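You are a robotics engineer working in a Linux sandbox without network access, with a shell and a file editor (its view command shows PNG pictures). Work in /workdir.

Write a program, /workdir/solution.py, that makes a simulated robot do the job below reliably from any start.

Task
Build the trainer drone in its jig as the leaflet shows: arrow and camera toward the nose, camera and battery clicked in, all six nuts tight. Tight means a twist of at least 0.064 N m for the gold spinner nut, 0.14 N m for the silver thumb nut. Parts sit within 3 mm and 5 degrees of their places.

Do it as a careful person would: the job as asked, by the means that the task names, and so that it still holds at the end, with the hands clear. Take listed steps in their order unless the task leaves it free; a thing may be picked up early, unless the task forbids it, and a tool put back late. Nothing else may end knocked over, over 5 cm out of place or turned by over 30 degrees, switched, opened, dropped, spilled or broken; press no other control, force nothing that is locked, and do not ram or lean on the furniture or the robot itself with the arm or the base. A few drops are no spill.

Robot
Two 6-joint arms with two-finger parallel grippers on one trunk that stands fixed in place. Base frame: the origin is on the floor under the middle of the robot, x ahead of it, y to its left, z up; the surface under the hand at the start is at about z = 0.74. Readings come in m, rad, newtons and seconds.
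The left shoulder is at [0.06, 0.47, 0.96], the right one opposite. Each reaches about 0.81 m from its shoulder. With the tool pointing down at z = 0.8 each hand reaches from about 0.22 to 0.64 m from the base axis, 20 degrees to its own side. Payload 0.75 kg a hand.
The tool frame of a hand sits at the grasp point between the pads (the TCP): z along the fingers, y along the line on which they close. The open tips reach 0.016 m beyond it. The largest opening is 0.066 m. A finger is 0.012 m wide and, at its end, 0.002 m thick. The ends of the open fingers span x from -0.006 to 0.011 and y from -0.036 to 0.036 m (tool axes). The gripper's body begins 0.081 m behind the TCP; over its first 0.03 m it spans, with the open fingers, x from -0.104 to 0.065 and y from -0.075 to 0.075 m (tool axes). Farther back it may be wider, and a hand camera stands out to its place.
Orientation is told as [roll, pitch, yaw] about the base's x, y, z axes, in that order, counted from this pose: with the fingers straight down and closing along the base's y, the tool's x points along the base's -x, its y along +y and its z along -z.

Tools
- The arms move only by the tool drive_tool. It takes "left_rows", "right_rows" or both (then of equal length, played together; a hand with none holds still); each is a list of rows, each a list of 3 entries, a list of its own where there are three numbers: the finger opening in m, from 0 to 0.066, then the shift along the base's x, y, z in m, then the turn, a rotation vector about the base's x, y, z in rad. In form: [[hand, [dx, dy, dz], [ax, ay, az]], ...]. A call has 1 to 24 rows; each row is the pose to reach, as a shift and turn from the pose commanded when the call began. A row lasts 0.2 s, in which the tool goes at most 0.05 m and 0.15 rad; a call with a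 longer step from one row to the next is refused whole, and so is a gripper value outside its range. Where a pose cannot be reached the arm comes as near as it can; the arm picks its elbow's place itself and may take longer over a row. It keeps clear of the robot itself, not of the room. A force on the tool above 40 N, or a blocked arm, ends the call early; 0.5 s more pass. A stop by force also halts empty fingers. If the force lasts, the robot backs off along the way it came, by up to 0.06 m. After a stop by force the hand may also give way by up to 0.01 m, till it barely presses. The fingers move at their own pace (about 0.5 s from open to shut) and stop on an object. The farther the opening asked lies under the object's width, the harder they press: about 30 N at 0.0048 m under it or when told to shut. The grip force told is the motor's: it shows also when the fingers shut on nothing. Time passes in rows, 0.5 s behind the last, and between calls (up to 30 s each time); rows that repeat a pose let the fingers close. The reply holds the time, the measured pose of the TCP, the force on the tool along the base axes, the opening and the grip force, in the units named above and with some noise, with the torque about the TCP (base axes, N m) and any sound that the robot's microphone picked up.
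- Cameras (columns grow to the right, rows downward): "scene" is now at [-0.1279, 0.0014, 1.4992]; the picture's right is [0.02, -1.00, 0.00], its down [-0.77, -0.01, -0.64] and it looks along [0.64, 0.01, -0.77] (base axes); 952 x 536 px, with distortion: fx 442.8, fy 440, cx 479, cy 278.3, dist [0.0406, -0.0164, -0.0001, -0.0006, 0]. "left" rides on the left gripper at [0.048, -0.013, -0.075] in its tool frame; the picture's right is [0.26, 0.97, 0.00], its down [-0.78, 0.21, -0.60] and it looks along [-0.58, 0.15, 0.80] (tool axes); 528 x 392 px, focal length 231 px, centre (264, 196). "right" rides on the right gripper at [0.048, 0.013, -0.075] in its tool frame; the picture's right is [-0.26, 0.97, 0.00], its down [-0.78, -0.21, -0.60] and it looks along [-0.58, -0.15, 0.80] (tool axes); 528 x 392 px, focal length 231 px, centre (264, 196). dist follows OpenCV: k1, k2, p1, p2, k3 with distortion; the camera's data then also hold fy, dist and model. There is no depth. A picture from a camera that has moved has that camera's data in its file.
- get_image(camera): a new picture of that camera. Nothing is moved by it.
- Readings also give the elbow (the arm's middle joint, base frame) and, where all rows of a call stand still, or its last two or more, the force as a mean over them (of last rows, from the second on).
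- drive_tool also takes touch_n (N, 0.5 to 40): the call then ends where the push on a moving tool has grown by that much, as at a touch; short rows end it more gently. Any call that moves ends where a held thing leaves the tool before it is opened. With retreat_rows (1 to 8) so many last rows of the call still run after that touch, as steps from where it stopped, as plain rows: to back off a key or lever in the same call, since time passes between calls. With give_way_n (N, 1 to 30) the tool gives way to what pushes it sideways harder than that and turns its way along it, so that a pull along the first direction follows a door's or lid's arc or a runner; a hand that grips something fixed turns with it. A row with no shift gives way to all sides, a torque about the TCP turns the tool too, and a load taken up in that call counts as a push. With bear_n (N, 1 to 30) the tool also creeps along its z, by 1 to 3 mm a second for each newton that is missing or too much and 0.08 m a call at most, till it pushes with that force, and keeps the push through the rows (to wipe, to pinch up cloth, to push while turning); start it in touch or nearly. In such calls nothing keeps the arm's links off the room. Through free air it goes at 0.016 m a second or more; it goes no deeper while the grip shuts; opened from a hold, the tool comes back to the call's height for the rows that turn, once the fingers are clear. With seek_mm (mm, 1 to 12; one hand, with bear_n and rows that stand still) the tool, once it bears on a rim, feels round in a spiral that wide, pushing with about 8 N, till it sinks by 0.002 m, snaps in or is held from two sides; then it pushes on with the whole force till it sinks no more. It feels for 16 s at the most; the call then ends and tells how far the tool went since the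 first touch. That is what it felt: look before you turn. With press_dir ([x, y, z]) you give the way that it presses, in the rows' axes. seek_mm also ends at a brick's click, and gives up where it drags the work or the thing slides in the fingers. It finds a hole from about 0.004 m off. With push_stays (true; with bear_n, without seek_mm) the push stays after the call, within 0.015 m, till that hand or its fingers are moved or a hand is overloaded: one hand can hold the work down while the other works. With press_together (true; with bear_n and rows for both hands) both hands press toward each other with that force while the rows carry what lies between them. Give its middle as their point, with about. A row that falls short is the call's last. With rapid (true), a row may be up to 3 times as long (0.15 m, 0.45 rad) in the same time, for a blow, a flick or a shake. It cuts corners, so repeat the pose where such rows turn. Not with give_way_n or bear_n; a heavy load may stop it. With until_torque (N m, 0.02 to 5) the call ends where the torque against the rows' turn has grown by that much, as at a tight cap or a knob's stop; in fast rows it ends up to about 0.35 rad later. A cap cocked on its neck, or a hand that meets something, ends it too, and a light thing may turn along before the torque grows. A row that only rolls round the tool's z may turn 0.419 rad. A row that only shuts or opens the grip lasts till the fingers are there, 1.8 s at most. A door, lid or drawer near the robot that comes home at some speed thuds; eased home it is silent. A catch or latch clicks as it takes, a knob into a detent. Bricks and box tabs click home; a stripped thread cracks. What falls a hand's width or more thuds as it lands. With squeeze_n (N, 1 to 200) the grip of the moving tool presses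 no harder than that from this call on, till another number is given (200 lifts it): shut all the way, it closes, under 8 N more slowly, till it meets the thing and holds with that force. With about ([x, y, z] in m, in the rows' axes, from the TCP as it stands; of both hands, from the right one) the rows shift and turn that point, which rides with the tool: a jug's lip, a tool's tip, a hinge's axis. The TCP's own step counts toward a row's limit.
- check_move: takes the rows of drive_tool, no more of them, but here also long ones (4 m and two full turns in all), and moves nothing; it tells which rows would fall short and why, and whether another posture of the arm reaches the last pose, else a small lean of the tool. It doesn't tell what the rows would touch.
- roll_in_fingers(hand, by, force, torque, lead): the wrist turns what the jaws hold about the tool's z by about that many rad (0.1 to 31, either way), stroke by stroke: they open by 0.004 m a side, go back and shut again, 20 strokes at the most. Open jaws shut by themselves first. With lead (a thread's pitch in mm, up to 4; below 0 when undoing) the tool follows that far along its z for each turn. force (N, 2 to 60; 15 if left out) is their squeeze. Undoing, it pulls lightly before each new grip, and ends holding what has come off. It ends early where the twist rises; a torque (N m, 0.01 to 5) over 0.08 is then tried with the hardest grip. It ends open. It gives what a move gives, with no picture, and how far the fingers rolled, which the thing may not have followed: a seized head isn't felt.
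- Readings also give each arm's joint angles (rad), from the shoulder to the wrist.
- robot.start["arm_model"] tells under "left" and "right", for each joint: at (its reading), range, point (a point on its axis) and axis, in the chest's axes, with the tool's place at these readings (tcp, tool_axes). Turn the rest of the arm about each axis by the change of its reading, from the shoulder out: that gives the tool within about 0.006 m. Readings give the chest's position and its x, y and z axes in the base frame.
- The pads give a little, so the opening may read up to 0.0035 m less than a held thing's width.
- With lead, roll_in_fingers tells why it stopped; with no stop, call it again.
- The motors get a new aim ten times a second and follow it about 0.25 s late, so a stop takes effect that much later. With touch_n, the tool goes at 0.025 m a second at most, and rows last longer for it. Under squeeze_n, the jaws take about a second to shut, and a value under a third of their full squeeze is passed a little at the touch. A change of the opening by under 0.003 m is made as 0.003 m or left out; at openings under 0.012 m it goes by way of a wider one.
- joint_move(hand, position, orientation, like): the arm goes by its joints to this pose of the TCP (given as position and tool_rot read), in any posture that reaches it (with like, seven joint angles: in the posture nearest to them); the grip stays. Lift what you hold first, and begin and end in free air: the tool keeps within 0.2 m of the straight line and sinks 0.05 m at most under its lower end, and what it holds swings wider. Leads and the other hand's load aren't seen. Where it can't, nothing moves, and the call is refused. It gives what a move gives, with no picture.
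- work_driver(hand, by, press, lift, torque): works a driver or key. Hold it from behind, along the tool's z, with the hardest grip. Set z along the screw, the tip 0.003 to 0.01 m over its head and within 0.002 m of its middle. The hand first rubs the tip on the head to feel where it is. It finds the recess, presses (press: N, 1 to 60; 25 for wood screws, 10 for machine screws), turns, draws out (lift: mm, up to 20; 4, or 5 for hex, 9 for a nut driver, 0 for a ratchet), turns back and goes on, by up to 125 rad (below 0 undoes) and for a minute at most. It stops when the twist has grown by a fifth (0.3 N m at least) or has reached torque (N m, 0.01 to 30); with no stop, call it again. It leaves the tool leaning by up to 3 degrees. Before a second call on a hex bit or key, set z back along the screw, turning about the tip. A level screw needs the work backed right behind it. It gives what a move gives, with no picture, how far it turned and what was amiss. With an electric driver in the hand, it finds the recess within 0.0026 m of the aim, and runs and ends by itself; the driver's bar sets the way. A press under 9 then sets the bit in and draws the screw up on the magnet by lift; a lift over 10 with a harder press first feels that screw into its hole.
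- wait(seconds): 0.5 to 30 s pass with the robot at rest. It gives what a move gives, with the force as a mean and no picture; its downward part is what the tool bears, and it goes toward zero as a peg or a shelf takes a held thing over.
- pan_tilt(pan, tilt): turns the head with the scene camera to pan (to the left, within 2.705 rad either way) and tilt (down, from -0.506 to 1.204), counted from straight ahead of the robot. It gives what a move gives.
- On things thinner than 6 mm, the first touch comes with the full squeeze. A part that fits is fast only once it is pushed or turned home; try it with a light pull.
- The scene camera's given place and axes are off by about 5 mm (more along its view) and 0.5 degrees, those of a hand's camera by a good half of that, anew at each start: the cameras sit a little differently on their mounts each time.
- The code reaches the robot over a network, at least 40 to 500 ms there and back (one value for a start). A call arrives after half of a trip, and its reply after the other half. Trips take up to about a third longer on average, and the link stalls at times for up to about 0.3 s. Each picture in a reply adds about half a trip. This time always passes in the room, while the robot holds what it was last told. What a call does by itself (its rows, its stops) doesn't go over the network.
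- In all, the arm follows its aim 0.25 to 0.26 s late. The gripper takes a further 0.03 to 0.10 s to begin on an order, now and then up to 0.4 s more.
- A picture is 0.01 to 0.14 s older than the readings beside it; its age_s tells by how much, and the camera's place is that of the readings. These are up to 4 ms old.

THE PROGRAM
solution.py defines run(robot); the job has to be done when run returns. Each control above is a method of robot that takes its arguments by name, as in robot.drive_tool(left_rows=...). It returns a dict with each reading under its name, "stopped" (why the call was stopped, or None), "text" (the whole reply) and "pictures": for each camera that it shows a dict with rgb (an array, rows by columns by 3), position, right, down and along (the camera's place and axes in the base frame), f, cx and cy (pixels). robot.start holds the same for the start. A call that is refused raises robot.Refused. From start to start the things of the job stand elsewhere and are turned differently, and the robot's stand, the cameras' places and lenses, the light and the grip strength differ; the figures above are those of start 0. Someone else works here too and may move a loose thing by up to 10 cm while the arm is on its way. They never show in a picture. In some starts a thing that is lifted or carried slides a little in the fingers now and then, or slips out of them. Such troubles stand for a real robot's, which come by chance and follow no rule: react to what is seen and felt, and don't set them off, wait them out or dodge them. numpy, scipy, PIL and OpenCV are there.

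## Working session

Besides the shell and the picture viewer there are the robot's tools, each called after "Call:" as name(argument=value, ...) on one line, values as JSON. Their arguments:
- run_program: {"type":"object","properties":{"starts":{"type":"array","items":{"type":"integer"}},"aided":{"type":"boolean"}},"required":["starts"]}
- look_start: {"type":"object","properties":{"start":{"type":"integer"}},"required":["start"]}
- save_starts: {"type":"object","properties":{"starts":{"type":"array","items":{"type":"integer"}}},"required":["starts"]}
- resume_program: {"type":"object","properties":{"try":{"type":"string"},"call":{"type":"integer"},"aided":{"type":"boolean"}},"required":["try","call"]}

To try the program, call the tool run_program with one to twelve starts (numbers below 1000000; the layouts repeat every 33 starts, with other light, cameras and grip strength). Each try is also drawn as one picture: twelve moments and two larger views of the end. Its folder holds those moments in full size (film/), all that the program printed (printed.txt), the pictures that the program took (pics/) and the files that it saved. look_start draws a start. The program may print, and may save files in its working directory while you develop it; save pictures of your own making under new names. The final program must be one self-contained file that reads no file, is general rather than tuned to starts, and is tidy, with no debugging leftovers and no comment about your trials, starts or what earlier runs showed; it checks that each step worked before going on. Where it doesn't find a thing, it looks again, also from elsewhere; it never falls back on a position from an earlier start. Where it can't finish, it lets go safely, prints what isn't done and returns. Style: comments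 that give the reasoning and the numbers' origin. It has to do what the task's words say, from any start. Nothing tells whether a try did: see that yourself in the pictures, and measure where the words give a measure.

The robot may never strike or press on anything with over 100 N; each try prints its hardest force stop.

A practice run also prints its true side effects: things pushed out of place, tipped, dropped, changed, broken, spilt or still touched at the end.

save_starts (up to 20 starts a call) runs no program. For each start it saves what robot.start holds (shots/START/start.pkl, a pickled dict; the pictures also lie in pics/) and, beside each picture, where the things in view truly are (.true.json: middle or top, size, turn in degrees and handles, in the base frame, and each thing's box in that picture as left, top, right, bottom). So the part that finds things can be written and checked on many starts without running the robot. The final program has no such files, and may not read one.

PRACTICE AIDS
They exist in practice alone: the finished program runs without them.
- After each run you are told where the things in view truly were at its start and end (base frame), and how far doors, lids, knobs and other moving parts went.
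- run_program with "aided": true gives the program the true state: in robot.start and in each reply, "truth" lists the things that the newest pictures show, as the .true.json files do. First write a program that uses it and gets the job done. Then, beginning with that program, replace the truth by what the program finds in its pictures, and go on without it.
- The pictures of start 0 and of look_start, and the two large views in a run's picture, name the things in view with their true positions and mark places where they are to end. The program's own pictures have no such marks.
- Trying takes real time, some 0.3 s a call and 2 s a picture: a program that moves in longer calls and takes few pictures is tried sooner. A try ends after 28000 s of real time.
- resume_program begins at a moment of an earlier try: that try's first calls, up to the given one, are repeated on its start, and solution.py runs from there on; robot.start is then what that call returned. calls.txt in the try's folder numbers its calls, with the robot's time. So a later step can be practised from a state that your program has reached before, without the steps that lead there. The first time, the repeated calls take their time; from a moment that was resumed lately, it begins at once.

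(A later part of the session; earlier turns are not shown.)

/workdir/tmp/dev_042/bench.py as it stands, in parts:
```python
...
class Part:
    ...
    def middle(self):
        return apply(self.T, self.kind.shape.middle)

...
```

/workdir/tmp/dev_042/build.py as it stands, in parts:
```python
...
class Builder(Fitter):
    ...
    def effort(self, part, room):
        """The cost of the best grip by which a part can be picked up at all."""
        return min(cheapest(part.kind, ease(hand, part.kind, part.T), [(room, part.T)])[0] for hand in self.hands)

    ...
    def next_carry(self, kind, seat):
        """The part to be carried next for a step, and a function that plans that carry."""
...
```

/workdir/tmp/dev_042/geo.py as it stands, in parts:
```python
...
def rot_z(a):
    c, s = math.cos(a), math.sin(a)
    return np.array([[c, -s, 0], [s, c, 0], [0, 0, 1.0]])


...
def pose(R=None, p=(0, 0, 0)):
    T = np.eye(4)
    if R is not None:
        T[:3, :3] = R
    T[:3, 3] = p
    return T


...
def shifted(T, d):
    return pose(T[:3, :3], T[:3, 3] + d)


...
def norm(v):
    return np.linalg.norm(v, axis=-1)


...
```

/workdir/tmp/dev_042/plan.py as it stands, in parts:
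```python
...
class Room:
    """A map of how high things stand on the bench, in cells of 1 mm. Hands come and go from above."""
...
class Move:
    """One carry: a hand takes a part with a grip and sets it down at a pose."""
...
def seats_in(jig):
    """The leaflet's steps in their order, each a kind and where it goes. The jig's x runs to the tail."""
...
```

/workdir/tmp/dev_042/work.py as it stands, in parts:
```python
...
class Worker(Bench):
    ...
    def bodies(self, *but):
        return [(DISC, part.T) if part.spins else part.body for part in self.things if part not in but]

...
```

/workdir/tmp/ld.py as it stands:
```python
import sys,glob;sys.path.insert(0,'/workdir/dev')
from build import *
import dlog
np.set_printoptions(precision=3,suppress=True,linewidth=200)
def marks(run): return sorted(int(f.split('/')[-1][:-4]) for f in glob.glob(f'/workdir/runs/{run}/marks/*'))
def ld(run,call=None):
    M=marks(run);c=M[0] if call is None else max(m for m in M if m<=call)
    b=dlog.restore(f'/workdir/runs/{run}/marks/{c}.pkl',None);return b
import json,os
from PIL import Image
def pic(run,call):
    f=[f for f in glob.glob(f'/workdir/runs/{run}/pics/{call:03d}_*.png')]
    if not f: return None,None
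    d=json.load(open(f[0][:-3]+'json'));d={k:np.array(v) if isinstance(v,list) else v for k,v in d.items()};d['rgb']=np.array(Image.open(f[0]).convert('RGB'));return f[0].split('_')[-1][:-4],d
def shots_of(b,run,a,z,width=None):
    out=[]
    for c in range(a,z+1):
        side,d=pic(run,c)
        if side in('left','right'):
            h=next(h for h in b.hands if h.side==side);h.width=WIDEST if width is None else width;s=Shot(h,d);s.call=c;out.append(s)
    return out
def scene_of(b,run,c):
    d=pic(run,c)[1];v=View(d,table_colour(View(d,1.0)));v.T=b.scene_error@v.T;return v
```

```bash
cd /workdir/tmp; cat > t85.py <<'E'
from ld import *
import time,re
def simulate(b,verbose=False):
    out=[];b.penalty={};b.last_carried=None
    for p in b.loose: p.inspected=True
    for step,(kind,seat) in enumerate(seats_in(b.jig)):
        seat=shifted(seat,THREAD.get(kind,0)*UP);txt=''
        if not any(p.kind is kind for p in b.loose): out.append(f'{step}:MISSING');continue
        for n in range(8):
            part,plan=b.next_carry(kind,seat);m=plan()
            if np.isinf(m.cost):
                discs=[p for p in b.built if p.spins and norm((p.middle-part.middle)[:2])<0.1]
                for p in discs:
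                    p.spins=False;T=p.T;p.T=min((T@pose(rot_z(a)) for a in np.radians(np.arange(0,120,10))),key=lambda T:b.effort(part,Room(b.bodies(part,p)+[(p.kind.shape,T)])))
                if discs: m=plan();txt+='(spin)'
                for p in discs: p.spins=True
            txt+=(f'[{part.kind.name[:7]}]' if part.kind is not kind else '')+f'{m.cost:.1f},'
            if np.isinf(m.cost): txt+=f'FAIL{part.middle.round(3)}';m=Move(0,None,None,seat,True);part=next(p for p in [part]+b.loose if p.kind is kind)
            part.T=m.goal
            if m.final:
                b.loose.remove(part);part.step=step;part.spins=kind in PROPS;part.T=shifted(part.T,-THREAD.get(kind,0)*UP);b.built.append(part);break
            b.last_carried=part
        else: txt+='LOOP'
        if verbose or n>1 or any(k in txt for k in('FAIL','spin','[')): out.append(f'{step}:{txt}')
    return ' '.join(out)
if __name__=='__main__':
    for d in sys.argv[1:]:
        for run in sorted(glob.glob('/workdir/runs/'+d+'*')):
            run=run.split('/')[-1];t=time.process_time();b=ld(run)
            b.last_seen={};
            for p in b.loose: p.spins=False
            print(run,int(run[-3:])%33,simulate(b),f'{time.process_time()-t:.0f}s',flush=True)
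E
(python t85.py 040 041_start10 041_start11 > o1.txt 2>&1 &) ; python t85.py 041_start12 042 > o2.txt 2>&1; sleep 100; cat o1.txt o2.txt
```

```text
040_start101 2 14:[spinner]3.6,1.9, 33s
040_start102 3 6:3.4,1.8,0.2, 7:MISSING 10:MISSING 15:[spinner]3.8,1.6, 14s
040_start103 4 6:3.5,1.7,0.1, 19s
040_start104 5 6:3.3,1.7,0.2, 14s
040_start105 6 8:inf,FAIL[ 0.748 -0.268  0.743] 14:[spinner]2.1,1.3, 20s
040_start106 7 1:[autopil]6.3,1.8, 6:4.3,1.8,0.2, 20s
040_start107 8 2:[autopil]7.3,1.8, 12:[spinner]1.7,1.5, 14:[spinner]1.9,1.3, 16s
040_start108 9 1:[spinner]9.6,3.4,2.0, 6:4.2,1.8,0.2, 17:4.0,2.1,1.9, 19:inf,FAIL[0.373 0.239 0.746] 25s
041_start109 10 0:MISSING 19:3.9,2.0,1.9, 16s
041_start110 11 11:MISSING 19:MISSING 12s
041_start111 12 14:[spinner]3.6,1.3, 23s
041_start112 13 6:3.3,1.7,0.1, 14:[spinner]2.5,1.3, 16s
041_start113 14 1:6.7,3.2,3.0, 6:3.3,1.7,0.2, 14:[spinner]2.1,1.3, 20s
041_start114 15  18s
041_start115 16 6:3.6,2.0,0.4, 9:inf,FAIL[ 0.569 -0.249  0.746] 13:MISSING 14:MISSING 15s
041_start116 17 1:[spinner]8.7,2.7,2.1, 2:MISSING 14:MISSING 16s
041_start117 18 11:MISSING 11s
041_start118 19 6:3.5,1.9,0.1, 7:MISSING 14:[spinner]2.1,0.8, 16:inf,FAIL[0.673 0.126 0.745] 16s
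041_start119 20  13s
041_start120 21 4:MISSING 6:MISSING 14:[spinner]2.0,1.3, 25s
042_start121 22 6:3.4,1.8,0.1, 22s
042_start122 23 6:3.3,1.7,0.1, 14:[spinner]3.4,1.4, 24s
042_start123 24  14s
042_start124 25 1:[autopil]6.3,2.6,1.9, 15s
042_start125 26 6:3.3,1.7,0.1, 17:4.0,2.1,1.9, 21s
042_start126 27 6:3.5,1.9,0.2, 16s
042_start127 28  13s
042_start128 29 2:[camera]7.3,2.6, 6:3.3,1.7,0.2, 15s
042_start129 30  17s
042_start130 31 10:MISSING 17:(spin)inf,FAIL[ 0.591 -0.021  0.745] 21s
042_start131 32 6:4.2,1.9,0.1, 12:[spinner]3.1,2.7, 21s
042_start132 0  17s
```

```bash
cd /workdir; cat solution.py; wc -l dev/*.py; cat make.py; cat dev/head.txt; cat dev/x3.py; cat tmp/ed.py
```

```text
import sys;sys.path.insert(0,'/workdir/dev')
import x10
def run(robot): x10.run(robot)
    56 dev/arm.py
   228 dev/bench.py
   308 dev/build.py
   122 dev/calib.py
    62 dev/dbg.py
    53 dev/dlog.py
    45 dev/ex.py
   113 dev/find.py
   241 dev/fitter.py
    80 dev/geo.py
   228 dev/hand.py
    28 dev/kin.py
    62 dev/paints.py
   235 dev/parts.py
   330 dev/plan.py
    79 dev/pm.py
   227 dev/screw.py
    94 dev/shape.py
   190 dev/view.py
   287 dev/work.py
    60 dev/x1.py
    42 dev/x10.py
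    26 dev/x2.py
    33 dev/x3.py
    48 dev/x4.py
   100 dev/x5.py
    41 dev/x6.py
    81 dev/x7.py
    27 dev/x8.py
    45 dev/x9.py
  3571 total
"""joins dev modules into one file: python make.py OUT [debug]"""
import sys,re
order='geo paints shape view parts arm find hand calib bench plan work fitter screw build'.split()
titles=dict(geo=None,paints='Colours',shape='Shapes',view='Pictures, and fitting shapes to them',parts='The kit',arm='The arms',find='Spotting parts',
 hand='Steering a hand',calib='Calibration',bench='Taking stock of the bench',plan='Choosing grips and carries',work='Carrying',fitter='Fitting',screw='Screwing',build='The job')
debug=len(sys.argv)>2
out=[open('/workdir/dev/head.txt').read().rstrip('\n')]
for m in order:
    s=open(f'/workdir/dev/{m}.py').read()
    if '#--\n' in s: s=s.split('#--\n',1)[1]
    lines=[l for l in s.split('\n') if debug or not l.endswith('#D')]
    s='\n'.join(lines).strip('\n')
    if m=='geo': out[0]+='\n'+s;continue
    out.append(f'# {"-"*4} {titles[m]} '.ljust(118,'-')+('\n\n\n' if re.match('def |class ',s) else '\n\n')+s)
open(sys.argv[1],'w').write('\n\n\n'.join(out)+'\n')
"""Builds the trainer drone in its jig, in the order of its leaflet.

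The arms' readings are off by several millimetres, so each arm first calibrates itself on the jig. Parts are found by
fitting models of them to the edges in the pictures. Every part is measured before it is gripped, in the fingers, and
again in its seat; a step that fails its check is cleared up and tried anew.
"""
from build import *
import build
import dlog,traceback,contextlib,time,os
np.set_printoptions(precision=4,suppress=True,linewidth=200)
def limit(troubles=6,done=99,wall=1e9):
    n=[0];t0=time.time()
    def stop(b,tag):
        n[0]+=tag=='trouble'
        return n[0]>=troubles or time.time()-t0>wall*60 or (tag=='step' and b.done>=done)
    return stop
def run(robot,resume=None,stop=None,then=None,**patch):
    t0=time.time();dlog.S.on=True;dlog.S.stop=stop;robot=dlog.Proxy(robot)
    with contextlib.redirect_stdout(open('out.txt','w')):
        try:
            if resume:
                b=dlog.restore('/workdir/runs/'+resume,robot)
                for k in('last_seen','penalty'): b.__dict__.setdefault(k,{})
                for h in b.hands:
                    for k,v in dict(best_match=0.,doubt=2.,held_width=None,expected=None).items(): h.__dict__.setdefault(k,v)
                b.__dict__.update(patch);b.__dict__.setdefault('last_carried',None)
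                for h in b.hands: h.__dict__.setdefault('clicked',False)
                b.last_seen={k:v if np.ndim(v)==2 else pose(None,v) for k,v in b.last_seen.items()}
                for i,p in enumerate(b.built):
                    p.spins=p.kind in PROPS
                    if p.step is None: p.step=i
            else:
                b=Builder(robot);b.persist(b.set_up);b.persist(b.survey,b.has_all)
                log('missing',[k.name for k in KIT if b.missing(k)])
            then(b) if then else b.build(getattr(b,'done',0))
            b.withdraw();log('FINISHED',b.undone())
        except dlog.Done: pass
        except Exception: print(traceback.format_exc())
        import resource;log('END rss',resource.getrusage(0).ru_maxrss//1024,'cpu',time.process_time(),'clock',dlog.S.clock,'wall',time.time()-t0)
def sub(f,a,b,n=1):
    f='/workdir/dev/'+f;s=open(f).read();assert s.count(a)>=1,(f,a);open(f,'w').write(s.replace(a,b) if n==0 else s.replace(a,b,n))
def cut(f,a,b,new):
    f='/workdir/dev/'+f;s=open(f).read();i=s.index(a);j=s.index(b,i);open(f,'w').write(s[:i]+new+s[j:])
```

```bash
cd /workdir/dev; cat fitter.py
```

```text
from work import *
#--


class Search:
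    """Where a hole may yet be, given that the pictures place it to a millimetre and that it was not under past tries."""

    def __init__(self):
        steps = np.arange(-16, 17) * 0.25 * MM
        self.places = np.stack(np.meshgrid(steps, steps), -1)
        self.odds = (1 + (norm(self.places) / (1.5 * MM)) ** 2) ** -2.5

    def aim(self):
        # The hand lands within about 0.7 mm of its aim.
        return np.r_[self.places.reshape(-1, 2)[cv2.GaussianBlur(self.odds, (0, 0), 3).argmax()], 0]

    def rule_out(self, start, end):
        """A blocked tip slides from about where it started to where it ends, and the hole was not on that way."""
        for place, share in ((start, 0.55), ((start + end) / 2, 0.45), (end, 0.55)):
            self.odds = self.odds * (1 - share * np.exp(-(norm(self.places - place[:2]) / MM) ** 4))


class Fitter(Worker):
    """Fits a part that is in the hand into the drone."""

    def host(self, kind, seat):
        if kind.host:
            return next(part for part in self.things if part.kind is kind.host)
        return min((part for part in self.built if part.kind in ARMS), key=lambda part: norm(part.middle - seat[:3, 3]))

    def propeller_on(self, arm):
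        return next((part for part in self.built if part.kind in PROPS and self.host(part.kind, part.T) is arm), None)

    def seat_on_host(self, kind, seat):
        """A seat of the leaflet, moved along with the part that locates it."""
        host = self.host(kind, seat)
        drawn = [T for other, place in seats_in(self.jig) if other is host.kind for T in alike(other, place)] or [self.jig]
        return host.T @ inv(min(drawn, key=lambda T: abs(T - host.T).sum())) @ seat

    def sway_of(self, part):
        """The way in which a part on a motor moves when the arm swivels on its pins, which have a few degrees of play."""
        return unit(np.cross(UP, (part.T - self.jig)[:3, 3])) * (part.kind.host is None)

    def unseat(self, part):
        self.built.remove(part)
        self.last_carried = Part(part.kind, part.T)
        self.loose.append(self.last_carried)

    def joined(self, parts):
        """Several parts as one shape in the jig's frame."""
        return Shape([solid for part in parts for solid in moved(part.kind.shape.solids, inv(self.jig) @ part.T)])

    def frame(self, but=None):
        """The jig and what is built in it, without the propellers, which spin, and their nuts."""
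        return self.joined(part for part in self.fixtures[:1] + self.built if part is not but and part.kind.host or part.kind is JIG)

    def locate_frame(self, shots, site, error):
        """How the frame appears shifted round a site from the hand's present posture."""
        T, match, length = fit(shots, self.frame(), error @ self.jig, [], [1.5 * MM, 1.5 * MM, MM] + [0.003] * 3, (5, 3, 2), 400,
                               prior=self.jig, pivot=apply(inv(self.jig), site))
        log('frame', show(pose((T @ inv(self.jig))[:3, :3], apply(T @ inv(self.jig), site) - site)), match, length)  #D
        return T @ inv(self.jig)

    def locate(self, shot, host, site, error):
        """The same for one part of the frame, which has some play in it, or for a propeller, which may have spun."""
        error = self.locate_frame([shot], site, error)
        others = [(part.kind.shape, error @ part.T) for part in self.fixtures[:1] + self.built if part is not host]
        if host.kind in PROPS:
            H, match, length = max((fit([shot], host.kind.shape, error @ host.T @ pose(rot_z(yaw)), others,
                                        [2.5 * MM, 2.5 * MM, 0.2 * MM, 0.002, 0.002, 0.1], (8, 5, 3, 2), 200)
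                                    for yaw in np.radians(np.arange(-60, 60, 10))), key=lambda found: found[1])
            log('hub', show(inv(error @ host.T) @ H), match, length)  #D
            note('sight', shot, [(shot.hand.load.kind.shape, shot.tool @ shot.hand.load.T), (host.kind.shape, H)], others + [(shot.fingers, shot.tool)])  #D
            return shifted(error, (H - error @ host.T)[:3, 3] * (match > 0.4))
        sd = [0.4 * MM, 0.4 * MM, 0.1 * MM, 0.001, 0.001, 0.008 if host.kind in ARMS else 0.004]
        H, match, length = fit([shot], host.kind.shape, error @ host.T, others, sd, (3, 2), pivot=host.kind.mates.mean(0))
        log('host', show(inv(error @ host.T) @ H), match, length)  #D
        load = shot.hand.load  #D
        note('sight', shot, ([(load.kind.shape, shot.tool @ load.T)] if load else []) + [(host.kind.shape, H)], others + [(shot.fingers, shot.tool)])  #D
        return H @ inv(host.T)

    def sight(self, hand, host, error):
        """Looks at the load and at the part that takes it."""
        shot, load = hand.look(), hand.load
        self.weigh_up(hand, shot)
        # What lies behind the load changes its match by less than a third.
        if load.match < max(0.3, 0.6 * hand.best_match):
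            raise Trouble(f'the {load.kind.name} has turned in the fingers')
        shot.covered = shot.covered | cv2.dilate(shot.mask([(load.kind.shape, shot.tool @ load.T)]), np.ones((5, 5), np.uint8))
        return self.locate(shot, host, apply(shot.tool @ load.T, load.kind.marks.mean(0)), error)

    def engage(self, hand, seat):
        """Pecks with the load until it goes onto its pins or between its walls. Returns the seat as the hand sees it.

        Each peck is aimed some 9 mm past the first touch, so that the soft arm presses with a few newtons if blocked.
        """
        load, search, error, level = hand.load, Search(), np.eye(4), -np.inf
        kind, host = load.kind, self.host(load.kind, seat)
        if kind is SPINNER:
            # The motor is hidden by then, but the blades point to its shaft.
            host = self.propeller_on(host)

        def tool(height, aside=0):
            return shifted(error @ seat, height * UP + aside) @ inv(load.T)

        def offset():
            return apply(hand.T @ load.T, kind.mates) - apply(error @ seat, kind.mates)

        def peck(aside, depth):
            """Gets over a spot, with the joints' slack taken up downward, and goes down. Returns where that began."""
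            above, near = tool(kind.entry + 0.007, aside), tool(kind.entry + 0.004, aside)
            hand.follow(np.vstack([hand.line(above, 0.04), hand.line(near, 0.03, above)]))
            start = offset().mean(0)
            hand.go(tool(max(kind.entry - depth, -0.003), aside), 0.03, free=False)
            log('peck', aside[:2] * 1e3, (start * 1e3).round(1), offset().ravel().round(4) * 1e3, (apply(hand.T, PAD)[2] - level) * 1e3)  #D
            return start

        def low():
            return offset()[:, 2].max() < kind.inside or apply(hand.T, PAD)[2] < level

        self.travel(hand, tool(kind.entry + 0.015))
        error = self.sight(hand, host, error)
        self.easiest(hand, [(seat, 0)])
        hand.go(tool(kind.entry + 0.004), 0.05)
        error = self.sight(hand, host, error)
        if not kind.fold:
            # A nut sinks by only a few millimetres, and once it is on, lifting it lifts the drone. So the height of the
            # stud's end is first felt with the nut's rim, sideways of the direction in which the soft arm slides.
            peck(4.2 * MM * unit(np.cross(UP, seat[:3, 3] - SHOULDER[hand.side])), 0.005)
            level = apply(hand.T, PAD)[2] - 0.6 * kind.entry
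            error = self.sight(hand, host, error)
            log('probed', offset().ravel().round(4) * 1e3)  #D
            if low() and norm(offset()[0, :2]) < 1.7 * MM:
                return error @ seat
        for attempt in range(24):
            start = peck(search.aim(), 0.009)
            if low() or attempt % 4 == 3:
                error = self.sight(hand, host, error)
                log('seen', attempt, offset().ravel().round(4) * 1e3)  #D
                # A nut also gets that low by sliding off the side of its stud, and is then 7 mm or more aside.
                if low() and (kind.fold or norm(offset()[0, :2]) < 4 * MM):
                    return error @ seat
            search.rule_out(start, offset().mean(0))
        raise Trouble(f'the {kind.name} does not go in')

    def insert(self, hand, seat):
        """Takes the load home and lets it go. The camera and the battery are pressed ever harder until they click."""
        load, hand.clicked = hand.load, False
        kind = load.kind
        seat = self.easiest(hand, [(T, gap(T, seat)[1]) for T in alike(kind, seat)])
        seen = self.engage(hand, seat)
        mark(self, 'engaged')  #D
        if kind in CLICKING:
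            for newtons in (12, 16, 20, 24, 26):
                if not hand.clicked:
                    hand.bear(newtons)
            hand.bear(1)
            if not hand.clicked:
                raise Trouble(f'the {kind.name} does not click in')
        elif kind in PROPS:
            hand.go(shifted(hand.T, (seen - hand.T @ load.T)[2, 3] * UP), 0.04, free=False)
        elif kind.entry > 0.006:
            hand.go(shifted(seen, -0.003 * UP) @ inv(load.T), 0.04, free=False)
        log('down', show(inv(seen) @ hand.T @ load.T))  #D
        self.let_go(hand)
        return Part(kind, seat)

    def pictures_of(self, hand, point, distance, shape):
        """Two pictures of a point of the drone, their cameras placed so that they agree on a shape in the jig's frame."""
        shots = self.overlook(hand, point, distance)
        for shot in shots:
            T = fit([shot], shape, self.jig, [], [2 * MM] * 3 + [0.005] * 3, (5, 3, 2), 400, pivot=apply(inv(self.jig), point))[0]
            shot.T = self.jig @ inv(T) @ shot.T
        return shots

    def measure(self, hand, part):
        """Looks at a built part from two sides. Returns its best fit in its seat, its best fit at all, and the pictures."""
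        kind, seat, frame = part.kind, part.T, self.frame(part)
        shots, others = self.pictures_of(hand, part.middle, max(0.15, 2.2 * kind.shape.radius), frame), [(frame, self.jig)]
        starts, play = [seat], 0.7 * MM
        if kind in PROPS:
            spun = (fit(shots, kind.shape, seat @ pose(rot_z(yaw)), others, [2 * MM, 2 * MM, MM, 0.01, 0.01, 0.2], (8, 4), 100)
                    for yaw in np.radians(np.arange(0, 120, 8)))
            seat = pose(rot_z(yaw_of(max(spun, key=lambda found: found[1])[0])), seat[:3, 3])
        if kind in ARMS:
            starts = [turned(seat, rot_z(yaw), apply(seat, kind.mates.mean(0))) for yaw in (0, 0.03, -0.03)]
        elif kind in PROPS:
            starts, play = [shifted(seat, aside * MM * self.sway_of(part)) for aside in (0, 3.5, -3.5)], 1.5 * MM
        seated = max((fit(shots, kind.shape, T, others, [play, play, 0.1 * MM, 0.001, 0.001, 0.03], (4, 3, 2), pivot=kind.mates.mean(0))
                      for T in starts), key=lambda found: found[1])
        free = max((fit(shots, kind.shape, shifted(seated[0], lift * UP), others, [3 * MM] * 3 + [0.06] * 3, (8, 5, 3, 2))
                    for lift in np.linspace(0, kind.entry, 3)), key=lambda found: found[1])
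        log('PLACED', kind.name, show(inv(seat) @ seated[0]), seated[1], 'free', show(inv(seat) @ free[0]), free[1])  #D
        for shot in shots: note('check ' + kind.name, shot, [(kind.shape, seated[0]), (kind.shape, free[0])], others)  #D
        return Part(kind, *seated[:2]), Part(kind, *free[:2]), shots

    def check(self, hand, part):
        """Makes sure that a part sits in its place; if not, it counts as loose again."""
        kind = part.kind
        seated, free, shots = self.measure(hand, part)
        if max(seated.match, free.match) < 0.3:
            self.lose(part)
        off = norm(apply(free.T, kind.mates) - apply(seated.T, kind.mates)).max()
        askew = free.match > seated.match + 0.03 and off > 2.5 * MM
        if askew or kind is BOARD and gap(arrow_way(seated, shots), seated.T)[1] > 1:
            part.T = free.T
            self.unseat(part)
            raise Trouble(f'the {kind.name} does not sit right')
        part.T = seated.T
        if not kind.host:
            self.swivel(self.host(kind, part.T), part.T[:3, 3])

    def find_nut(self, shots, nut, guess, others, rise):
        """The pose of a nut on its stud, which may be higher or lower than a guess by rise.

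        A motor sways by up to 8 mm, and the gold nut on it shows better by its colour than by its edges.
        """
        gold, sway = nut.kind is SPINNER, self.sway_of(nut)
        sd = np.r_[0.8 * MM + 1.5 * MM * abs(sway[:2]), rise, 0.003, 0.003, 0.001]
        starts = [0 * UP, rise * UP, -rise * UP] + [aside * MM * sway for aside in (3, -3, 6.5, -6.5) if gold]
        found = max((Part(nut.kind, *fit(shots, nut.kind.shape, shifted(guess, start), others, sd, (5, 3, 2))[:2]) for start in starts),
                    key=lambda seen: seen.match + gold * seen.painted(shots))
        for shot in shots: note('nut', shot, [found.body], others)  #D
        log('   match', found.match, found.painted(shots))  #D
        if (found.painted(shots) if gold else found.match) < 0.2:
            self.lose(nut)
        return found.T

    def view_nut(self, nut):
        """Measures a nut on its stud from above."""
        frame = self.frame(nut)
        shots = self.pictures_of(self.nearest(nut.middle), nut.middle, 0.15, frame)
        nut.T = self.find_nut(shots, nut, nut.T, [(frame, self.jig)], 1.5 * MM)

    def swivel(self, arm, point):
        """Notes that a motor arm has turned on its pins so that its shaft stands under a point."""
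        pins = apply(arm.T, arm.kind.mates.mean(0))
        arm.T = turned(arm.T, rot_z(math.atan2(*(point - pins)[1::-1]) - yaw_of(arm.T)), pins)
        propeller = self.propeller_on(arm)
        if propeller:
            propeller.T = pose(propeller.T[:3, :3], apply(arm.T, np.array([MOTOR_X, 0, MOTOR]) * MM))
```

```bash
cd /workdir/dev; cat work.py
```

```text
from plan import *
#--


def raised(hand, T, level):
    """The joints with the tool lifted to a level, and drawn in as far as the reach demands."""
    inward = unit((SHOULDER[hand.side] - T[:3, 3]) * (1, 1, 0))
    for pull in np.arange(0, 0.15, 0.01) if level > T[2, 3] else ():
        q = hand.joints_for(shifted(T, UP * (level - T[2, 3]) + pull * inward))
        if reachable(q):
            return q
    return hand.joints_for(T)


def clearance(hand, room, path):
    """How high the hand and its load pass over things along a path of joint angles."""
    tools = np.array([hand.tool_at(q) for q in path])
    points = hand_at(tools, max(hand.width, hand.opening))
    if hand.load:
        shape = hand.load.kind.shape
        load = apply(hand.load.T, np.vstack([shape.a, (shape.a + shape.b) / 2, shape.core]))
        points = np.hstack([points, load @ tools[:, :3, :3].transpose(0, 2, 1) + tools[:, None, :3, 3]])
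    return room.headroom(points, 10).min()


def route(hand, room, goal):
    """A way to a pose: straight up, across at the lowest level that clears all by 25 mm, and straight down."""
    start, best, path = hand.T, -np.inf, None
    for level in TABLE + np.arange(0.05, 0.34, 0.02):
        up, over = raised(hand, start, level), raised(hand, goal, level)
        across = hand.swing(over, up)
        free = clearance(hand, room, np.vstack([up, across]))
        if free > best:
            best, path = free, [hand.line(hand.tool_at(up), 0.15), across, hand.line(goal, 0.15, hand.tool_at(over))]
        if free > 0.025:
            break
    return np.vstack(path)


def arrow_way(board, shots):
    """The board's pose, turned so that its white arrow and sockets lie where the pictures show them."""
    ways = [Part(BOARD, board.T @ pose(rot_z(k * math.pi / 2))) for k in range(4)]
    log('   arrow', np.array([way.painted(shots) for way in ways]))  #D
    return max(ways, key=lambda way: way.painted(shots)).T


class Worker(Bench):
    """Carries parts about the bench."""

    def bodies(self, *but):
        return [(DISC, part.T) if part.spins else part.body for part in self.things if part not in but]

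    def room(self, *but):
        return Room(self.bodies(*but))

    def around(self, part):
        return nearby([other for other in self.things if other is not part], part.middle, 0.08)

    def nearest(self, point):
        return min(self.hands, key=lambda hand: norm(point - SHOULDER[hand.side]))

    def lift(self, hand):
        """Goes straight up. In free air the hand also learns anew which pose it was last told."""
        hand.go(hand.tool_at(raised(hand, hand.T, hand.T[2, 3] + HOVER)), 0.06)

    def rest(self, hands):
        for hand in hands:
            if np.abs(hand.q - park(hand)).max() > 0.1:
                hand.follow(route(hand, self.room(), hand.tool_at(park(hand))))

    def travel(self, hand, goal):
        self.rest(other for other in self.hands if other is not hand)
        if hand.doubt > 3:
            self.lift(hand)
        hand.follow(route(hand, self.room(), goal))

    def overlook(self, hand, point, distance, headings=(0.5, -0.5)):
        """Pictures of a point from above, from its two sides."""
        room, shots, hand.opening = self.room(), [], WIDEST
        for heading in headings:
            for d in distance + np.arange(0, 0.16, 0.02):
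                q = outlook(hand, point, d, tool_turn(bearing(hand, point) + heading, 0), (264 + 150 * heading, 80), TABLE)
                if q is not None and clearance(hand, room, [q]) > 0.025:
                    self.travel(hand, hand.tool_at(q))
                    shots.append(hand.look())
                    break
        return shots

    def inspect(self, hand, part):
        """Measures a loose part closely."""
        kind, others = part.kind, self.around(part)
        shots = self.overlook(hand, part.middle, max(0.15, 2.5 * kind.shape.radius))
        seen = look_for(kind, shots, [part.T[:3, :3]] + kind.rests * (len(kind.rests) > 1), part.T, 0.01, others, (0, 0.004))
        if not kind.fold and shots:
            # A nut shows so few edges, and so many glints, that it is also tried in every way that it can lie.
            starts = (kind.resting(rot_z(yaw) @ R, seen.middle[:2]) for R in kind.rests + kind.falls for yaw in np.arange(0, 6.2, 0.52))
            T = max((fit(shots, kind.shape, T, others, [0.005, 0.005, 0.001, 0.002, 0.002, 0.2], (10, 5, 3), 80) for T in starts),
                    key=lambda found: found[1])[0]
            seen = max(seen, Part(kind, T, agreement(shots, kind, T, others)), key=lambda part: part.match)
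        level, tilt = kind.levelled(seen.T)
        log('inspect', kind.name, show(inv(part.T) @ seen.T), seen.match, 'foot', seen.foot * 1e3, 'tilt', math.degrees(tilt), 'at', seen.middle)  #D
        if tilt < 0.2 and shots:
            level = fit(shots, kind.shape, level, others, [0.003] * 3 + [0.002, 0.002, 0.05], (4, 3, 2))[0]
            flat = Part(kind, level, agreement(shots, kind, level, others))
            log('   flat', flat.match, 'foot', flat.foot * 1e3)  #D
            seen = flat if flat.match > seen.match - 0.03 else seen
        for shot in shots: note('inspect ' + kind.name, shot, [seen.body], others)  #D
        if seen.match < kind.sure - 0.1 or any(seen.clashes(other) for other in self.built):
            self.lose(part)
        seen.T = shifted(seen.T, max(0, -seen.foot) * UP)
        part.T, part.match, part.inspected = arrow_way(seen, shots) if kind is BOARD else seen.T, seen.match, True

    def lose(self, part):
        for parts in (self.loose, self.built):
            if part in parts:
                parts.remove(part)
        self.last_seen[part.kind] = part.T
        raise Trouble(f'the {part.kind.name} is not where it should be')

    def sweep(self, hand, stagger):
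        """Pictures from 0.27 m of all of the bench that a hand reaches. The fingers hide a different part of each."""
        s, room, shots = MIRROR[hand.side], self.room(), []
        hand.opening, depths = WIDEST, np.arange(0.25, 0.7, 0.11)
        for x, y in [(x, y) for y, way in ((0.5, 1), (0.28, -1), (0.08, 1)) for x in depths[::way]]:
            target = np.array([x + stagger, -s * (y + stagger), TABLE])
            q = outlook(hand, target, 0.27, tool_turn((0.2 + 12 * stagger) * s, 0), (264, 70), TABLE + 0.14)
            if q is not None and clearance(hand, room, hand.swing(q)) > 0.015:
                hand.follow(hand.swing(q))
                shots.append(hand.look())
        self.rest([hand])
        return shots

    def survey(self, done):
        """Takes stock of the whole bench, up to three times and from different places, until a test is passed."""
        shots = []
        for stagger in (0.0, 0.04, -0.04):
            if not done():
                self.rest(self.hands)
                fresh, scene = [shot for hand in self.hands for shot in self.sweep(hand, stagger)], scene_view(self.robot)
                scene.T, shots = self.scene_error @ scene.T, shots + fresh
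                self.take_stock(list(KIT) + [RACK, PEG_BOARD], [scene] + fresh, shots, (0.52, 0), (0.32, 0.72))
                log('survey', len(fresh), 'missing', [k.name for k in list(KIT) + [RACK, PEG_BOARD] if self.missing(k)])  #D

    def look_round(self, kind, T):
        """Looks for a missing part round a pose: on the table, on other things, and leaning on them."""
        wanted, point = self.missing(kind), apply(T, kind.shape.middle) * (1, 1, 0) + TABLE * UP
        shots = self.overlook(self.nearest(point), point, 0.28, (0.6, 0, -0.6))
        for shot in shots: note('search ' + kind.name, shot, [], [])  #D
        for aloft in (False, True):
            if self.missing(kind) == wanted:
                self.take_stock([kind], shots, shots, point[:2], 0.17, aloft)
        if self.missing(kind) == wanted and kind.fold:
            fall = max(0, self.room().headroom(apply(T, kind.shape.core), 0))
            part = look_askew(kind, shots, shifted(T, -fall * UP), nearby(self.things, point, 0.1))
            log('askew', part.middle, part.match)  #D
            if part.match > kind.sure + 0.08 and is_plausible(part, shots, self.things):
                self.loose.append(part)

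    def take(self, hand, part, grip):
        """Picks a part up, looking at it twice more on the way down."""
        kind, grips, others = part.kind, grips_of(part.kind), self.around(part)
        hold, width, first, shots = grips.T[grip], grips.width[grip], part.T, []

        def look():
            shots.append(hand.look())
            part.T, match, length = fit(shots, kind.shape, part.T, others, [1.5 * MM, 1.5 * MM, MM, 0.003, 0.003, 0.02], (4, 3, 2), prior=first)
            log('refit', show(inv(first) @ part.T), match, length, agreement(shots[-1:], kind, part.T, others), part.match)  #D
            note('refit ' + kind.name, shots[-1], [part.body], others)  #D
            if agreement(shots[-1:], kind, part.T, others) < 0.45 * part.match:
                raise Trouble(f'the {kind.name} has moved')

        # Should this try fail, the next one is to prefer another grip.
        self.penalty[kind] = self.penalty.get(kind, 0.0) + 0.4 * grips.like(grip)
        hand.opening = min(WIDEST, width + 0.03)
        self.travel(hand, shifted(part.T @ hold, HOVER * UP))
        look()
        room = self.room(part)
        # A finger on a propeller has to come down near the hub, where the blade is low, and is aimed before it touches.
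        spares = (0.006,) if kind in PROPS and grips.cost[grip] < ROUGH else (0.018, 0.013, 0.008)
        above = 4 * MM * UP * (kind in PROPS)
        hand.opening = min(WIDEST, width + next((spare for spare in spares if room.headroom(
            hand_at([part.T @ hold], width + spare), 3)[0] > -0.5 * MM), spares[-1]))
        hand.go(shifted(part.T @ hold, above), 0.06, free=kind in PROPS)
        look()
        if hand.settle(shifted(part.T @ hold, above)) > 5 * MM:
            raise Trouble(f'the fingers do not get round the {kind.name}')
        if kind in PROPS:
            hand.go(shifted(part.T @ hold, -2 * MM * UP), 0.03, free=False)
        log('grasp miss', show(inv(part.T @ hold) @ hand.T))  #D
        hand.send([0.0] * 5, squeeze_n=16 if kind in PROPS else 200)
        log('closed', hand.width * 1e3, 'of', width * 1e3, show(inv(part.T @ hold) @ hand.T))  #D
        if not hand.grips(width):
            raise Trouble(f'the fingers missed the {kind.name}')
        # The fingers draw the part to the middle between them.
        held = inv(hand.T) @ part.T
        held[1, 3] -= apply(held, grips.centre[grip])[1]
        self.loose.remove(part)
        hand.load, hand.expected, hand.held_width, hand.best_match = Part(kind, held), held, hand.width, 0.0
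        hand.go(shifted(hand.T, HOVER * UP), 0.06, free=False)
        self.weigh_up(hand, hand.look())

    def weigh_up(self, hand, shot):
        """Measures how the load lies in the fingers. It turns most easily about the line on which they close."""
        load, view, fingers = hand.load, shot.bare(hand.mount), [(shot.fingers, np.eye(4))]
        if not hand.grips(hand.held_width):
            raise Trouble(f'the {load.kind.name} has slipped out')
        tight = np.array([0.7 * MM, 0.3 * MM, 0.7 * MM, 0.005, 0.008, 0.015])
        loose = np.array([2 * MM, 0.5 * MM, 2 * MM, 0.06, 0.08, 0.08])

        def best(starts, sd, reaches):
            return max((fit([view], load.kind.shape, T, fingers, sd, reaches, 200, pivot=apply(inv(T), PAD))[:2] for T in starts),
                       key=lambda found: found[1])

        def slid(angles, shifts=((0, 0, 0),)):
            return [shifted(turned(hand.expected, rot_y(angle), PAD), np.array(shift) * MM) for angle in angles for shift in shifts]

        T, match = best([hand.expected], tight, (4, 3, 2))
        d = lambda T: show(pose(T[:3, :3] @ hand.expected[:3, :3].T, apply(T @ inv(hand.expected), PAD) - PAD))  #D
        log('in hand', d(T), match, hand.width * 1e3)  #D
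        # Wider searches, each made only if the match has fallen far enough, and believed only if it gains enough.
        widest = 0.12, 0.07, slid(np.arange(-0.6, 0.61, 0.15), [(0, 0, 0), (0, 0, 5), (4, 0, 0), (-4, 0, 0)]), loose, (9, 5, 3, 2)
        if load.kind in PROPS:
            searches = [(0.02, 0.0, [hand.expected @ pose(rot_z(yaw)) for yaw in np.arange(-0.4, 0.41, 0.1)], loose, (8, 5, 3, 2)), widest]
        elif load.kind is SPINNER:
            # It is mostly seen end-on, where its glints would pass for the outline of a tilted nut.
            searches = [(-1.0, 0.03, slid([0], [(2, 0, 0), (-2, 0, 0)]), tight, (4, 3, 2))]
        else:
            # What is held by a stud, a tube or a motor also turns about that.
            swung = [turned(hand.expected, rot(angle * hand.expected[:3, 2]), PAD) for angle in np.arange(-0.48, 0.49, 0.08)]
            searches = [(0.02, 0.02, slid((-0.14, -0.08, -0.04, 0.04, 0.08, 0.14)), tight * (1, 1, 1, 2, 3, 2), (6, 3, 2)),
                        (0.06, 0.04, swung, tight * (1, 1, 1, 6, 4, 3), (9, 5, 3, 2)), widest]
        for fall, gain, starts, sd, reaches in searches:
            if match < load.match - fall:
                found, better = best(starts, sd, reaches)
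                log('   slid', d(found), better)  #D
                if better > match + gain:
                    T, match, hand.expected = found, better, found
        note('held ' + load.kind.name, view, [(load.kind.shape, T)], fingers)  #D
        load.T, load.match, hand.best_match = T, match, max(match, hand.best_match)

    def easiest(self, hand, places):
        """Of some places for the load, each a pose and a cost, the one that suits the way in which it is held."""
        tools = np.array([T for T, _ in places]) @ inv(hand.load.T)
        above = tools + np.outer(np.r_[UP, 0], [0, 0, 0, 0.03])
        cost = np.maximum(strain(hand, tools), strain(hand, above)) + [cost for _, cost in places]
        k = np.argsort(cost)[:100]
        cost[k] += np.minimum(5, crowding(self.room(), tools[k], np.full(len(k), hand.width)))
        k = k[cost[k].argmin()]
        if not np.isfinite(cost[k]):
            raise Trouble(f'the {hand.load.kind.name} cannot be brought there as it is held')
        return places[k][0]

    def let_go(self, hand):
        hand.send([hand.width + 0.012] * 3)
        hand.load = None

    def set_down(self, hand, goal):
        """Lowers the load until the bench bears it, 3 mm past where it should touch."""
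        load = hand.load
        self.travel(hand, shifted(goal, 0.025 * UP) @ inv(load.T))
        self.weigh_up(hand, hand.look())
        goal = self.easiest(hand, [(goal, 0)])
        hand.go(shifted(goal, -0.003 * UP) @ inv(load.T), 0.04, free=False)
        log('set down', show(inv(goal) @ hand.T @ load.T))  #D
        self.let_go(hand)
        self.loose.append(Part(load.kind, goal))
        self.lift(hand)

    def put_aside(self, hand):
        """Sets the load down on a free spot: as it usually lies if the grip allows that, or else as it is held."""
        load, room = hand.load, self.room()
        places = resting_places(load.kind, room, self.jig, load.kind.rests)
        held = (hand.T @ load.T)[:3, :3]
        self.set_down(hand, self.easiest(hand, places + [
            (load.kind.resting(rot_z(yaw_of(T)) @ held, apply(T, load.kind.shape.middle)[:2]), 3 + cost) for T, cost in places]))

    def recover(self):
        """After a mishap: lifts the hands clear, sets down what they still hold, and notes where the rest was lost."""
        for hand in self.hands:
            if hand.load and not hand.grips(hand.held_width):
                self.last_seen[hand.load.kind], hand.load = hand.T @ hand.load.T, None
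            if not hand.load and hand.opening < hand.width + 0.004:
                self.let_go(hand)
            if clearance(hand, self.room(), [hand.q]) < 0.03 or hand.doubt > 3:
                self.lift(hand)
            if hand.load:
                self.put_aside(hand)
```

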